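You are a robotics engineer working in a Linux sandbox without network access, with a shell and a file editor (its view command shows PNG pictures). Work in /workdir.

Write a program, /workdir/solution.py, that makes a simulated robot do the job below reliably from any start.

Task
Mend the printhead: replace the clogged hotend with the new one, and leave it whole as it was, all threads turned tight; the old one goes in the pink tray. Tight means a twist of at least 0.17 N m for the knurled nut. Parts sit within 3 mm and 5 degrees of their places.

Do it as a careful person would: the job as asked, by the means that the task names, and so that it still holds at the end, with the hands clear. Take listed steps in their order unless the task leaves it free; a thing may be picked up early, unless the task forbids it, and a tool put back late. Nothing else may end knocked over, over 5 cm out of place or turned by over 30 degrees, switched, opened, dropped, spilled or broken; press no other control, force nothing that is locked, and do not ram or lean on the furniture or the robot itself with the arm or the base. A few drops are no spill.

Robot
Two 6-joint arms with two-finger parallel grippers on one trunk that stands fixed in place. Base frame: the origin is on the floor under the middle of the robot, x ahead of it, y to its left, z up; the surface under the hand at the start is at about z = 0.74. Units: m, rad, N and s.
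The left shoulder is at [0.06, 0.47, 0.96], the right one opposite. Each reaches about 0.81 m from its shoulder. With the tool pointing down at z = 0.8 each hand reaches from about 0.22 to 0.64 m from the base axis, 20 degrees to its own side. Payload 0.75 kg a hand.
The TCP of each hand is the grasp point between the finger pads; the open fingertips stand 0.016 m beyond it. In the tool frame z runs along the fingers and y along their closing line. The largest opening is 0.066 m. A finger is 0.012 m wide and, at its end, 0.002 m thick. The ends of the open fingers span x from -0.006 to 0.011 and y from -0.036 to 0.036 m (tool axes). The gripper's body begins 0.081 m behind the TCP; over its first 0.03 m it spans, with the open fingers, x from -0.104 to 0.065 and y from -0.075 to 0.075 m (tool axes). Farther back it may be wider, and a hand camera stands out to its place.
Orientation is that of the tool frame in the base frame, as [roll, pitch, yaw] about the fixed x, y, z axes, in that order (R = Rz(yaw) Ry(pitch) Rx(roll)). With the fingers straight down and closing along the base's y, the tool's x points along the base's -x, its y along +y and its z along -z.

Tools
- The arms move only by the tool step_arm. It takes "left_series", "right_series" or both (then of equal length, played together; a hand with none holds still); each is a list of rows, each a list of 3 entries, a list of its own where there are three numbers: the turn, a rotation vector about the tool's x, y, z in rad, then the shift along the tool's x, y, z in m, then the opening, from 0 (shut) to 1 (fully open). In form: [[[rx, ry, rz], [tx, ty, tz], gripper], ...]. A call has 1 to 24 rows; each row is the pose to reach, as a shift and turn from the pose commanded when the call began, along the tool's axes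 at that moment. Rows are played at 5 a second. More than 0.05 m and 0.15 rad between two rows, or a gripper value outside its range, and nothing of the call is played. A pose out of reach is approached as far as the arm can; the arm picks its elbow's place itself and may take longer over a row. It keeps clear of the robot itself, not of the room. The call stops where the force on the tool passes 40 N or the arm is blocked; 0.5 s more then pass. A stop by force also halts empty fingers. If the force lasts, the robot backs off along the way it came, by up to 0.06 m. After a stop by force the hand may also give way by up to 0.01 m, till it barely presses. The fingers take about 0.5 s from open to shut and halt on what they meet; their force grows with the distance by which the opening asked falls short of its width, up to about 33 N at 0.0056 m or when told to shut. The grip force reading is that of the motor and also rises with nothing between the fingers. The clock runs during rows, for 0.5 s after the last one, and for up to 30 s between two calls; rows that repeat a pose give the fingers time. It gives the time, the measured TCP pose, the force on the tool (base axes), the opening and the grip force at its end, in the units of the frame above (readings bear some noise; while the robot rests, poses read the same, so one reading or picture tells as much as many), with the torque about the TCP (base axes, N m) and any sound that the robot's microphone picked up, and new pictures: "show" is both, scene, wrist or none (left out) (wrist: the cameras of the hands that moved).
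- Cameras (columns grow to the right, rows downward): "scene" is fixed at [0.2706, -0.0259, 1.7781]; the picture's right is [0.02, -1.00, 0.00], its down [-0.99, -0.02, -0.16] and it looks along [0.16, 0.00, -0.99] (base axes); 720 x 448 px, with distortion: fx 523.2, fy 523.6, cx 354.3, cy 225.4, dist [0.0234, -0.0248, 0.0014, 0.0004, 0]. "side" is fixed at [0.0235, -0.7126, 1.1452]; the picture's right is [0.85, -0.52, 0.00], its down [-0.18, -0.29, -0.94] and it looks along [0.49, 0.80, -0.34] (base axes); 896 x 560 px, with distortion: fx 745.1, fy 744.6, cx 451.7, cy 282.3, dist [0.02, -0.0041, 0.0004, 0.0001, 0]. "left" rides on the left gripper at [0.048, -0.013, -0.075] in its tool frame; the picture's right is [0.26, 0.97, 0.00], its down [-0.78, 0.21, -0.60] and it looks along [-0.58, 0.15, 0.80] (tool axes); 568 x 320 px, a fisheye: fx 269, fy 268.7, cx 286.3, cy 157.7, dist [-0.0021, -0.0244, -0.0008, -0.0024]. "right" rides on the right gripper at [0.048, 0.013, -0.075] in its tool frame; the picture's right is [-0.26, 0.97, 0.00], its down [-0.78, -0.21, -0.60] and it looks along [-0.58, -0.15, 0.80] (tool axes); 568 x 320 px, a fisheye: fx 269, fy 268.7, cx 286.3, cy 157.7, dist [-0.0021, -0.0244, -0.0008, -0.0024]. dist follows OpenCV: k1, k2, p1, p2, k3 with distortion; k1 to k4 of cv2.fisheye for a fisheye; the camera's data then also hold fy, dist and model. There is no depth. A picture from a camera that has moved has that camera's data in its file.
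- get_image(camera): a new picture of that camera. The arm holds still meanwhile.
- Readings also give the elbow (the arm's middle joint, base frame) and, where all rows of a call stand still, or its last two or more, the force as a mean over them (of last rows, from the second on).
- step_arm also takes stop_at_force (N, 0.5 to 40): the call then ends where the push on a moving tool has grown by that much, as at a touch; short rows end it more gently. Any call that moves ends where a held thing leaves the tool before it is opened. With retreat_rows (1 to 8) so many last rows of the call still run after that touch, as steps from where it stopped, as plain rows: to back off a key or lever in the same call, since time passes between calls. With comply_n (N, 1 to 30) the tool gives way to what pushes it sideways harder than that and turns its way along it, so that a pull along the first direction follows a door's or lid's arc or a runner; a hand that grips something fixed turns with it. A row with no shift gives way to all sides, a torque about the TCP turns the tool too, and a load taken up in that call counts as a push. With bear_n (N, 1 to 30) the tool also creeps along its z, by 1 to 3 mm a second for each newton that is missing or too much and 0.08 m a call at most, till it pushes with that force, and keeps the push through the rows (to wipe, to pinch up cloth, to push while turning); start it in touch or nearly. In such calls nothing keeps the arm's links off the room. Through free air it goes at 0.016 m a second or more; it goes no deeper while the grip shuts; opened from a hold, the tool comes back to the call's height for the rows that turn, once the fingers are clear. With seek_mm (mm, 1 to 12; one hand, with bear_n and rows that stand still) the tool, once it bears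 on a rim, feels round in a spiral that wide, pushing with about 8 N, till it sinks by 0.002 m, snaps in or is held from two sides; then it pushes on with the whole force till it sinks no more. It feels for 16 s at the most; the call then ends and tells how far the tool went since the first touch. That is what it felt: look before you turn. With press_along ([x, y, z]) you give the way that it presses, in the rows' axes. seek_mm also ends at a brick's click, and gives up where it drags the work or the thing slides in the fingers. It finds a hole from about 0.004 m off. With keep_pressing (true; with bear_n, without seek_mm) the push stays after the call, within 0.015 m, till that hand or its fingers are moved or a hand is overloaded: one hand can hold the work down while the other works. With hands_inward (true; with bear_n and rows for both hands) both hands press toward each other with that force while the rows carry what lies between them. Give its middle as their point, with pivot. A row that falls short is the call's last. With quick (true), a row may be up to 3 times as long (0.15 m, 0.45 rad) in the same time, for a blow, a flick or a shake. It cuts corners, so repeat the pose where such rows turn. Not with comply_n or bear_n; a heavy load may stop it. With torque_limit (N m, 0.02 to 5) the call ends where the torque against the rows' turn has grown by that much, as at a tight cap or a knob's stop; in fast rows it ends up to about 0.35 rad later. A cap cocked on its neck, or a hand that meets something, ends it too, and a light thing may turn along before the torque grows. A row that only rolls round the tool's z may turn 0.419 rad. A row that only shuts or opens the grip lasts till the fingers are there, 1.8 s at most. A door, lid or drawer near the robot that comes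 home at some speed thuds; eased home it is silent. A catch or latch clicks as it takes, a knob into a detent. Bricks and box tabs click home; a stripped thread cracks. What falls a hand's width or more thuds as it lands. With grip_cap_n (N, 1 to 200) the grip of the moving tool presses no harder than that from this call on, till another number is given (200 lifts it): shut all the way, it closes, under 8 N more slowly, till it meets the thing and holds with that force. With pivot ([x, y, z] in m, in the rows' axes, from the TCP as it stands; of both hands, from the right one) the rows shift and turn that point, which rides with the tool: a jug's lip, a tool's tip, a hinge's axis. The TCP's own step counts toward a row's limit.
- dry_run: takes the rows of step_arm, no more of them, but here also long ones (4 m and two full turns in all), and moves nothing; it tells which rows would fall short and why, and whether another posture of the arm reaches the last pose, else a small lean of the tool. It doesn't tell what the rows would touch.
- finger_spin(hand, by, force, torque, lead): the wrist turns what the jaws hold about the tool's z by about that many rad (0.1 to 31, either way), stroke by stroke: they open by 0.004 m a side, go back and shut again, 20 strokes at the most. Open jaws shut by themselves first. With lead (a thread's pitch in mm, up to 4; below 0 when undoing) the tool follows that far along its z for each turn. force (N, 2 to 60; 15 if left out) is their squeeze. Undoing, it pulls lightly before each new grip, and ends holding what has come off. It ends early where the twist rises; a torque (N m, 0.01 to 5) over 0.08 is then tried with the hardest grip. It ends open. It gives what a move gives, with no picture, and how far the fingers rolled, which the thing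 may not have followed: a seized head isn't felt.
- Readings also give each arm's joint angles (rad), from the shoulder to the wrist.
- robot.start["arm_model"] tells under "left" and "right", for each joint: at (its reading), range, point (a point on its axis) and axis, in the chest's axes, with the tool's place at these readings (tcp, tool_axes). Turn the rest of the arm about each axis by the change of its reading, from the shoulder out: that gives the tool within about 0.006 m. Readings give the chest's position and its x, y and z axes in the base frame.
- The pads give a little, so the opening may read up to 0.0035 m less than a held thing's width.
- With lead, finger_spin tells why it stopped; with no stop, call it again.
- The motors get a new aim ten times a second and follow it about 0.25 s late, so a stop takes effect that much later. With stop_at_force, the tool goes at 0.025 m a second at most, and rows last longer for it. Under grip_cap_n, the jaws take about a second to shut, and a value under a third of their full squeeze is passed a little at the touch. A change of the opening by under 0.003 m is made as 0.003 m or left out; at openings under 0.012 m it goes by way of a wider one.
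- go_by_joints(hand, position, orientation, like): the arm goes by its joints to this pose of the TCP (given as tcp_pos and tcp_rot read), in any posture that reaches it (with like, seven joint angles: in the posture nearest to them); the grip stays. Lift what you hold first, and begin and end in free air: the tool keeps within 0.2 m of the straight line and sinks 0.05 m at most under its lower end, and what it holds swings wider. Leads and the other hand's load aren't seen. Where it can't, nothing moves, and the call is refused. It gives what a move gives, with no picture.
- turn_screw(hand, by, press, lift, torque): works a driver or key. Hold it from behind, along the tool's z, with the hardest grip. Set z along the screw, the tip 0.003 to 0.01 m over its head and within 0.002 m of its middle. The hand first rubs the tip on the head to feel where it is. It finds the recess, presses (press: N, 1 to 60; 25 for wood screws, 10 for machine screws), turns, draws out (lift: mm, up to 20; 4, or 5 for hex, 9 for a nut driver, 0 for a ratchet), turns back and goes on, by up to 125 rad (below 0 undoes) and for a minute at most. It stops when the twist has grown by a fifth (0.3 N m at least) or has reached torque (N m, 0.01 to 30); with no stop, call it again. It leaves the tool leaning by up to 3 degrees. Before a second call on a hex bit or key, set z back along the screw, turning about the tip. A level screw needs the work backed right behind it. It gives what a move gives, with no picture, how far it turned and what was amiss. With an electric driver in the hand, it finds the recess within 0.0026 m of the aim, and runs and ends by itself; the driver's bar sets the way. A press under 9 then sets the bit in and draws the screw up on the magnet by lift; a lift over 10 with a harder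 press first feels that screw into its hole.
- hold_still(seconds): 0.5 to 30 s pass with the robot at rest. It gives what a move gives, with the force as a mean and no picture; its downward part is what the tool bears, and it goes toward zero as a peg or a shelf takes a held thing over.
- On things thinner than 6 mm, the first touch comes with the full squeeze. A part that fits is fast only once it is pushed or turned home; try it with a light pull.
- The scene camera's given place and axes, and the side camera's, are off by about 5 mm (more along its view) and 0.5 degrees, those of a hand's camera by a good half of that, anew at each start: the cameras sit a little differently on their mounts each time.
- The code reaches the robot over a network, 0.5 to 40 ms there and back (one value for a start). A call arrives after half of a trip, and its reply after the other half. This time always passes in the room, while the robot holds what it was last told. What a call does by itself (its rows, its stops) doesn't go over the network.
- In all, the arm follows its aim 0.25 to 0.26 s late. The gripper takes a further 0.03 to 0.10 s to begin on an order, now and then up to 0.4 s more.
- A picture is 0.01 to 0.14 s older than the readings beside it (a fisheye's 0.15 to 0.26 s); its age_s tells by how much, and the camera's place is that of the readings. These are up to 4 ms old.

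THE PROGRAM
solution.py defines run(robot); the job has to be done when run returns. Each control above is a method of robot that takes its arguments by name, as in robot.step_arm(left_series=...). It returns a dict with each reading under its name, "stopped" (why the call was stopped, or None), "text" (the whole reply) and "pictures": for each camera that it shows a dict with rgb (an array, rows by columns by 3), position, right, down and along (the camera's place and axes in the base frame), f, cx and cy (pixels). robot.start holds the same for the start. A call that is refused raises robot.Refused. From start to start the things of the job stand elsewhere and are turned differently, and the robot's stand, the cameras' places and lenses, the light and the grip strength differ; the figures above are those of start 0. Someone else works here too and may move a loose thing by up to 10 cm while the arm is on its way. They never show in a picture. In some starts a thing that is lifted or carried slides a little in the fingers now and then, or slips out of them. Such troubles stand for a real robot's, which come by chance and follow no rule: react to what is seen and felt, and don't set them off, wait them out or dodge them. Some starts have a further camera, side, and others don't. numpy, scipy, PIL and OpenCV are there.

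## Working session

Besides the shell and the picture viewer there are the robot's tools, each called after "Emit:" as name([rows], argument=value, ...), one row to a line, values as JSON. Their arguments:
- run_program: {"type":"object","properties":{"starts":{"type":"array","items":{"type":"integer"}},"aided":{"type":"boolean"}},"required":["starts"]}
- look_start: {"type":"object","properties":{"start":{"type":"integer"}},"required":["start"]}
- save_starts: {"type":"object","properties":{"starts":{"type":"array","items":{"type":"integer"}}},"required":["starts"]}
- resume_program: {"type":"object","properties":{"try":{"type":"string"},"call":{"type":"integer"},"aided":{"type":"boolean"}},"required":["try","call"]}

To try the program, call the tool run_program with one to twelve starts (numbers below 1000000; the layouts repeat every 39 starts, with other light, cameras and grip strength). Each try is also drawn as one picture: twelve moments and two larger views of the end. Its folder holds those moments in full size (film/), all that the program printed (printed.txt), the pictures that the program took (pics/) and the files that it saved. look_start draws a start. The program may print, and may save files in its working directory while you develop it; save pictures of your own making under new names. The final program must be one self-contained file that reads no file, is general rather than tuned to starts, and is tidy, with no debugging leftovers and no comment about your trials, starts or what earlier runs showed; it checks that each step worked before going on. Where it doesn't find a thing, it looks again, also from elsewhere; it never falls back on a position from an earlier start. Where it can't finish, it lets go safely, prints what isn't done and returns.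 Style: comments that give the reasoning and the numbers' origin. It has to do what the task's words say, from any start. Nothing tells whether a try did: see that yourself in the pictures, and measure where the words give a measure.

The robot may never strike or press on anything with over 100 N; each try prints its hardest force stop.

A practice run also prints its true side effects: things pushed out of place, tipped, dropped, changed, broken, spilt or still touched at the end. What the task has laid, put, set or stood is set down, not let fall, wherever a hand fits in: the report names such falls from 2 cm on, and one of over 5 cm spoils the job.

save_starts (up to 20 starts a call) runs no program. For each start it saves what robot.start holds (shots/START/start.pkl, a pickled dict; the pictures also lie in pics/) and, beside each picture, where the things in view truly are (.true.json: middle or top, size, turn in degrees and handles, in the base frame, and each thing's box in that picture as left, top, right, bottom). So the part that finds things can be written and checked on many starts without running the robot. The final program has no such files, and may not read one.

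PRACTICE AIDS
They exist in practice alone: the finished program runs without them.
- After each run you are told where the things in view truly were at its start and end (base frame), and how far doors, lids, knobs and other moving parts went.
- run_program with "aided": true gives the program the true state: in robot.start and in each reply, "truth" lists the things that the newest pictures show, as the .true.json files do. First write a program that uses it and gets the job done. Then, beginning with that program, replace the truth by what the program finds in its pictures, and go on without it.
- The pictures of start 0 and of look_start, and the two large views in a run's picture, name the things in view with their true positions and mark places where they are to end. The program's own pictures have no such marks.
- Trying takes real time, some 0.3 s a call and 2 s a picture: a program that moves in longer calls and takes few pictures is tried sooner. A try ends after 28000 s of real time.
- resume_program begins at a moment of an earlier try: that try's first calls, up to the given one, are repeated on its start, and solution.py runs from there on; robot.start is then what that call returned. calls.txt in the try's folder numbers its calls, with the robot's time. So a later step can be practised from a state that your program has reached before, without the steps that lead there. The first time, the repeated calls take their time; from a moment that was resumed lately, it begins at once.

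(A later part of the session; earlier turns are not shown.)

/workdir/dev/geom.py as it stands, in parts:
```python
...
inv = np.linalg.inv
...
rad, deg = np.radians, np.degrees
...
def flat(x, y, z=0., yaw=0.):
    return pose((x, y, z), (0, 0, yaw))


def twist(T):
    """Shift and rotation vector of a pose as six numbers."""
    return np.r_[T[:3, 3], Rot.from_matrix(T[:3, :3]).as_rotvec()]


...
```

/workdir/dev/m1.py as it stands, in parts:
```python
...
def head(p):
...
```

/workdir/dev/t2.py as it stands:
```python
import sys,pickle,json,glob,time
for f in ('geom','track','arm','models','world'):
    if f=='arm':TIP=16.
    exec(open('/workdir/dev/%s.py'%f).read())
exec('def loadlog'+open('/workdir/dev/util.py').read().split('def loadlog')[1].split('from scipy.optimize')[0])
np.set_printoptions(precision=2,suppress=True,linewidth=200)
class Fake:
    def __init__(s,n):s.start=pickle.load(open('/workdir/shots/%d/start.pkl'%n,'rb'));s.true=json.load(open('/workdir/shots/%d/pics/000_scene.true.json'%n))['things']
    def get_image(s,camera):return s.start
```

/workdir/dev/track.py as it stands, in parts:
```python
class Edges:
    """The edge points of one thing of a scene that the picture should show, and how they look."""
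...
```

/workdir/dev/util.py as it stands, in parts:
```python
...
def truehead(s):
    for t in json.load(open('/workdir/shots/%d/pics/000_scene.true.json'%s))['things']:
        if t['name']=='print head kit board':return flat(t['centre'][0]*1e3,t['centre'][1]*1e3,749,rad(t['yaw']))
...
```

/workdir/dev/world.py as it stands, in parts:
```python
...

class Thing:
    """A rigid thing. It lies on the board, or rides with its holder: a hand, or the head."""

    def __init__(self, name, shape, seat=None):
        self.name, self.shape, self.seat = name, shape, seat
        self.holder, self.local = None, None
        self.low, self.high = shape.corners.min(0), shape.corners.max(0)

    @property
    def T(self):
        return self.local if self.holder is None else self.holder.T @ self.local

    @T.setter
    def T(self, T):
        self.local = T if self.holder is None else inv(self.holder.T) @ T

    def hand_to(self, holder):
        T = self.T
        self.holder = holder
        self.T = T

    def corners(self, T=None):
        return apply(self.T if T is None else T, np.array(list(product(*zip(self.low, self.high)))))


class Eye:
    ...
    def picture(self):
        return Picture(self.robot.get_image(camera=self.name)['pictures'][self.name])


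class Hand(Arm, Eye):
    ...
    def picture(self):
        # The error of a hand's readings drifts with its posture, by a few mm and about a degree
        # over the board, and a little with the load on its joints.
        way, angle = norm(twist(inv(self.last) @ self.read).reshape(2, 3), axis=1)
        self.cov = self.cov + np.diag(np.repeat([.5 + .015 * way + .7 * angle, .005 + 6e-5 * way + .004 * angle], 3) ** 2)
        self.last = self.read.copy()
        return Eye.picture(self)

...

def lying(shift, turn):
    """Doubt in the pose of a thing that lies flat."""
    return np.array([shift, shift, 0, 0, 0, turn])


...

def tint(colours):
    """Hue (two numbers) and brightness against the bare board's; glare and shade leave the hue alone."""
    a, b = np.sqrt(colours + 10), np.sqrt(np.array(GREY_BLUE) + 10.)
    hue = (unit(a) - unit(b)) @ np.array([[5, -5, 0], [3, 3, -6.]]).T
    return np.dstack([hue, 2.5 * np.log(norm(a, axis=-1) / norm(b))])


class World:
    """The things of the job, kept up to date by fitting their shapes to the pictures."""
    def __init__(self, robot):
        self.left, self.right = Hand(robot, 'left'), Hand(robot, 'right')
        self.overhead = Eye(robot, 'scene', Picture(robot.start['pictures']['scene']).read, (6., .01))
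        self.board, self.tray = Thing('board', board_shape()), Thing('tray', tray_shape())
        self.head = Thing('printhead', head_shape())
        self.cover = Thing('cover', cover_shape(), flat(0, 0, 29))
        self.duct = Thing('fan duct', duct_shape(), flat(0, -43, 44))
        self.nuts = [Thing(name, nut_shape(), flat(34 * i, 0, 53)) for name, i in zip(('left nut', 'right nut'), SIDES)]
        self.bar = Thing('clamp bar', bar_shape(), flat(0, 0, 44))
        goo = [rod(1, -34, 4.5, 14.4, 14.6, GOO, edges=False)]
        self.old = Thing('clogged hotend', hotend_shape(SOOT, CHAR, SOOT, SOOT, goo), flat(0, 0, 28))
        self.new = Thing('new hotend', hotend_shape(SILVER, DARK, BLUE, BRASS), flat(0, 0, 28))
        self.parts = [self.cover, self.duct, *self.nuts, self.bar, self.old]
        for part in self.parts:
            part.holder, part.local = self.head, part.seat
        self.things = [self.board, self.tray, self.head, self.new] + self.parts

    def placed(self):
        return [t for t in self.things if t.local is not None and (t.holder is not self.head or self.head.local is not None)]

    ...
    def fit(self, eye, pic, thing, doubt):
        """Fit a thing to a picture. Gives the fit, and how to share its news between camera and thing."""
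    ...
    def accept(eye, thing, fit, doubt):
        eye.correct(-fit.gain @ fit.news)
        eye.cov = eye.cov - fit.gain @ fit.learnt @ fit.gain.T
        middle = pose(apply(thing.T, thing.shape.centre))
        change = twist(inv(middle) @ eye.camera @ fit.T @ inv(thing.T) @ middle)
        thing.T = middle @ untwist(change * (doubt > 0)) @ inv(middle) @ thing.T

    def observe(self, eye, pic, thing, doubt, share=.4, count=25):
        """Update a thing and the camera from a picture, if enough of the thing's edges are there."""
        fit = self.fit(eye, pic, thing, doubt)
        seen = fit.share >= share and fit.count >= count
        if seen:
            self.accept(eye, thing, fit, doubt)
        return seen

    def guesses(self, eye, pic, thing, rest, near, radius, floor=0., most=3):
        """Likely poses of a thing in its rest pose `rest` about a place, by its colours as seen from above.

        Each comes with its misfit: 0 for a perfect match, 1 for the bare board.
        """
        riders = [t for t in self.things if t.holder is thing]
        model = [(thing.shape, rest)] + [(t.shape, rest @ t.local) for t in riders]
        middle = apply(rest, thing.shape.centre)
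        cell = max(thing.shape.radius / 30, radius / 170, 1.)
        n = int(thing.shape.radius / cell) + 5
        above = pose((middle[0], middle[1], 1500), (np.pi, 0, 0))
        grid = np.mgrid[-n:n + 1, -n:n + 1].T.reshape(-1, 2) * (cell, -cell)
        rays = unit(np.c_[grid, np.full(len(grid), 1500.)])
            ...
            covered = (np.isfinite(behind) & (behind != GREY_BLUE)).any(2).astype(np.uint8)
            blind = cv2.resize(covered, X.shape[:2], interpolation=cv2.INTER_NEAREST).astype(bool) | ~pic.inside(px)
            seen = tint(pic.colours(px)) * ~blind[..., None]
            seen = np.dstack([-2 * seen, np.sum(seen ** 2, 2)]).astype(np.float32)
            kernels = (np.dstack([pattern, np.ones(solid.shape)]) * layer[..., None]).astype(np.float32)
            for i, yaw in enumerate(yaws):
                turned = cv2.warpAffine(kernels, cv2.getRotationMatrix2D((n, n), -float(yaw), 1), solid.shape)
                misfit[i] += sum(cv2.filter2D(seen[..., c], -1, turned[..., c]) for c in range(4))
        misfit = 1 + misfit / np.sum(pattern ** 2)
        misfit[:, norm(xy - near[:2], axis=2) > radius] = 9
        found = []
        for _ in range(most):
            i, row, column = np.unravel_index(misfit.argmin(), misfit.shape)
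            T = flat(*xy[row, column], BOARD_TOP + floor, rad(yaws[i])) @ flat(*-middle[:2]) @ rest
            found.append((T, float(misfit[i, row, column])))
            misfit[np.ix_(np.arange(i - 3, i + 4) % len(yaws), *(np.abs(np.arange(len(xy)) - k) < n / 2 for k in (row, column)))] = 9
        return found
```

```bash
cd /workdir; python3 - <<'E'
s=open('dev/world.py').read()
a=s.index("        found = []\n        for _ in range(most)")
s=s[:a]+'''        found = []
        for yaw, table in zip(yaws, misfit):
            k = np.unravel_index(table.argmin(), table.shape)
            if table[k] < min(misfit.min() + .15, .86):
                found.append(flat(*xy[k], BOARD_TOP + floor, rad(yaw)) @ flat(*-middle[:2]) @ rest)
        return found

    def search(self, eye, pic, thing, near, radius, share=.42):
        """Find a thing that lies somewhere about a place: guess by colours, decide by edges."""
        before = thing.local
        others = [t for t in self.placed() if t is not thing]
        fits = []
        for rest in thing.rests:
            ranked = []
            for T in self.guesses(eye, pic, thing, rest, near, radius):
                thing.T = T
                scene = self.scene(eye, [thing] + others)
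                weight = Edges(pic, scene, 0, 250).search(scene[0][1], 2)[1]
                ranked.append((weight.sum() / (len(weight) + 20), T))
            for _, T in sorted(ranked, key=lambda r: -r[0])[:3]:
                thing.T = T
                fits.append((self.fit(eye, pic, thing, thing.astray), T))
        fits = [(fit, T) for fit, T in fits if fit.share >= share and fit.count >= 25]
        thing.local = before
        if fits:
            fit, thing.T = max(fits, key=lambda f: f[0].count * f[0].share ** 2)
            self.accept(eye, thing, fit, thing.astray)
        return bool(fits)
'''
s=s.replace("floor=0., most=3):","floor=0.):").replace('''as seen from above.

        Each comes with its misfit: 0 for a perfect match, 1 for the bare board.
        """''','''as seen from above."""''')
s=s.replace("        misfit = 1 + misfit / np.sum(pattern ** 2)\n","        # 0 for a perfect match, 1 for the bare board.\n        misfit = 1 + misfit / np.sum(pattern ** 2)\n")
s=s.replace("        self.holder, self.local = None, None\n","        self.holder, self.local = None, None\n        self.rests, self.astray = [np.eye(4)], lying(10, .12)\n")
a=s.index("def lying(");b=s.index("def tint(")
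blk=s[a:b];s=s[:a]+s[b:];s=s.replace("class Thing:",blk+"class Thing:")
s=s.replace("        self.parts = [","        self.new.astray = np.array([4, 4, 3, .15, .15, .12])\n        self.parts = [")
s=s.replace("        return [t for t in self.things if t.local is not None and (t.holder is not self.head or self.head.local is not None)]","        return [t for t in self.things if t.local is not None]")
s=s.replace("        for part in self.parts:\n            part.holder","        self.head.T = flat(0, 0, -1000)\n        for part in self.parts:\n            part.holder")
open('dev/world.py','w').write(s)
E
cat > dev/t3.py <<'E'
exec(open('/workdir/dev/t2.py').read())
def e(T,H):return twist(inv(H)@T)[[0,1,5]]*[1,1,57.3]
np.set_printoptions(precision=0)
for s in range(int(sys.argv[1]),39,2):
    r=Fake(s);W=World(r);H=truehead(s);t1=time.time();eye=W.overhead
    pic=W.picture(eye);ok=W.search(eye,pic,W.head,np.array([450,100]),350)
    print(s,ok,e(W.head.T,H),end=' ')
    W.board.T=W.head.T;pic=W.picture(eye);eye.cov[:]=np.diag([0,0,6,.003,.003,0])**2
    print(W.observe(eye,pic,W.board,lying(10,.03)),e(W.board.T,H),end=' ');eye.cov=np.diag([1,1,1,.001,.001,.001])**2
    print(W.observe(eye,pic,W.head,lying(8,.1)),e(W.head.T,W.board.T),end=' ')
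    for th,nm,off in ((W.new,'new hotend',18),(W.tray,'scrap tray',0)):
        ok=W.search(eye,pic,th,W.board.T[:3,3],380)
        t=[t for t in r.true if t['name']==nm]
        T=W.board.T@inv(H)@flat(*(np.array(t[0]['centre'])*1e3),rad(t[0]['yaw']))@flat(0,off)
        if ok:
            f=W.fit(eye,pic,th,lying(1,.01));print('|',nm[:3],e(th.T,T),'%.2f'%f.share,f.count,end=' ')
        else:print('|',nm[:3],'--',end=' ')
    print('%.1f'%(time.time()-t1))
E
export OMP_NUM_THREADS=1; python3 dev/t3.py 0 > /tmp/a & python3 dev/t3.py 1 > /tmp/b; wait; cat /tmp/a /tmp/b | sort -n
```

```text
0 True [10.  8.  0.] True [ 8. 10.  0.] True [-1. -0. -0.] | new [ 4. 11. 15.] 0.56 289 | scr -- 6.9
1 True [-2.  3.  1.] True [4. 2. 1.] True [-2. -0. -0.] | new [  9.  -4. -20.] 0.54 246 | scr [-3. -2. -0.] 0.98 407 7.1
2 True [12.  5. -0.] True [11.  0. -0.] True [-1.  1. -0.] | new -- | scr [  -1.  -40. -178.] 0.46 135 6.9
3 True [-9. 11. -0.] True [-8. 10. -0.] True [ 1. -1.  0.] | new [-1. -1.  2.] 0.67 351 | scr -- 6.5
4 True [-8. -9. -0.] True [ -7. -10.  -0.] True [-0.  1. -0.] | new -- | scr -- 6.9
5 True [-1.  4. -0.] True [-1.  6. -0.] True [-1. -1. -0.] | new [ 3.  0. -4.] 0.55 287 | scr -- 6.9
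6 True [-1.  9. -0.] True [-1.  7. -1.] True [1. 1. 0.] | new [-3. -1.  2.] 0.64 333 | scr -- 7.0
7 True [ 4.  8. -0.] True [ 3.  5. -0.] True [ 0.  1. -0.] | new [-7.  0.  8.] 0.69 356 | scr -- 6.9
8 True [ 7. -2. -0.] True [ 7. -7. -0.] True [-1.  1.  0.] | new [-3.  2.  2.] 0.57 312 | scr [-2.  3. -0.] 0.95 390 6.8
9 True [-15.  -5.   1.] True [-16.  -8.   1.] True [1. 1. 0.] | new [-5.  5.  8.] 0.48 245 | scr -- 6.8
10 True [2. 3. 0.] True [ 1. -0.  0.] True [-0.  1. -0.] | new -- | scr -- 7.2
11 True [-5. -4. -0.] True [-6. -5. -0.] True [ 1.  0. -0.] | new [-15. -65. 157.] 0.45 242 | scr [  0.   3. 180.] 0.94 494 7.1
12 True [3. 5. 1.] True [3. 2. 1.] True [ 0.  1. -0.] | new [ 1.  2. -0.] 0.60 308 | scr -- 6.9
13 True [2. 2. 1.] True [ 3. -1.  1.] True [-1.  1. -0.] | new [-4.  2.  3.] 0.56 317 | scr -- 6.9
14 True [-4. -1. -0.] True [-4. -3.  0.] True [ 1.  1. -0.] | new [-4.  2.  6.] 0.59 309 | scr -- 6.4
15 True [-4. -2. -0.] True [-2. -1. -0.] True [ 0. -1. -0.] | new [-4.  1.  4.] 0.64 286 | scr -- 6.3
16 True [ 1.  8. -0.] True [ 2.  7. -0.] True [-0.  0. -0.] | new [  33.  -44. -109.] 0.37 204 | scr -- 7.0
17 True [-8. -4.  0.] True [-5. -3. -0.] True [-1. -0. -0.] | new [ 14.  -2. -24.] 0.61 180 | scr -- 6.6
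18 True [0. 7. 0.] True [0. 7. 0.] True [ 1.  0. -0.] | new [-2.  0.  1.] 0.63 332 | scr -- 6.8
19 True [-10.  -5.   0.] True [-11.  -6.   0.] True [ 2.  1. -0.] | new -- | scr [   4.    5. -180.] 0.77 399 6.6
20 True [-2. -4. -0.] True [-2. -8. -0.] True [ 0.  2. -0.] | new -- | scr [  1.   3. 180.] 0.69 283 6.5
21 True [ 2.  1. -1.] True [ 2.  3. -1.] True [-2.  0.  0.] | new [-3.  2.  5.] 0.76 123 | scr [-3.  1.  0.] 0.91 375 6.8
22 True [-2.  5.  1.] True [-2.  4.  1.] True [-2.  1. -0.] | new [-6. -1. 16.] 0.56 286 | scr -- 6.7
23 True [-1.  6. -0.] True [ 1.  7. -0.] True [-1. -0. -0.] | new [-4. -2.  4.] 0.63 330 | scr -- 6.8
24 True [-12.   2.   1.] True [-9. -0.  1.] True [-1.  1. -0.] | new [ -1. -68. 176.] 0.73 142 | scr -- 6.5
25 True [-6.  4. -1.] True [-5.  2. -1.] True [-0.  0. -0.] | new [ -7. -65. 169.] 0.77 194 | scr -- 6.8
26 True [  6. -11.  -0.] True [ 5. -9.  0.] True [-1.  1. -0.] | new [-0.  2. -4.] 0.57 288 | scr [ -2.   3. 180.] 0.87 359 6.6
27 True [-5.  1. -0.] True [-4. -1. -0.] True [ 0.  1. -0.] | new [-2. -0.  3.] 0.67 359 | scr [ 3.  7. 90.] 0.64 164 7.0
28 True [-0. -1.  1.] True [ 0. -2.  1.] True [-0. -0. -0.] | new [  30.  -46. -114.] 0.51 72 | scr -- 6.0
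29 True [-5.  2. -0.] True [-5. -2.  0.] True [ 0.  1. -0.] | new [  5.   0. -12.] 0.55 307 | scr [  -2.  -41. -180.] 0.52 214 6.7
30 True [-3. 13. -0.] True [-5. 16.  0.] True [-1. -0.  0.] | new [-5. -2.  9.] 0.61 238 | scr [-1. -1.  0.] 0.98 342 6.9
31 True [-15.   2.   0.] True [-17.  -2.   0.] True [1. 1. 0.] | new -- | scr [  2.  -1. -90.] 0.69 199 6.6
32 True [ 4. 11. -1.] True [ 3.  5. -0.] True [-0.  1. -0.] | new [ -7. -65. 167.] 0.48 280 | scr [ -1. -35.   0.] 0.46 189 6.7
33 True [-6. 22. -1.] True [-3. 18. -0.] True [-0.  1.  0.] | new [-6. -2. 11.] 0.55 247 | scr -- 6.4
34 True [-18.  -6.   0.] True [-16.  -8.   1.] True [ 0.  1. -0.] | new [ 2.  0. -2.] 0.62 324 | scr [ 0.  1. -0.] 0.87 455 6.8
35 True [-5.  9. -0.] True [-3.  5. -0.] True [-1.  1. -0.] | new [ 2. -1.  1.] 0.59 371 | scr [  0.   2. 180.] 0.66 191 6.9
36 True [-21.   1.   0.] True [-22.   1.   0.] True [ 2. -0. -0.] | new [-4. -2.  6.] 0.57 291 | scr [  1.   1. 180.] 0.91 491 6.8
37 True [-8.  3. -0.] True [-9.  2. -0.] True [ 1.  0. -0.] | new [-0. -0.  1.] 0.73 367 | scr -- 6.6
38 True [-6.  0. -0.] True [-6. -1. -1.] True [1. 1. 0.] | new [ 4.  1. -4.] 0.52 274 | scr [ 5.  9. 90.] 0.71 177 6.9
```

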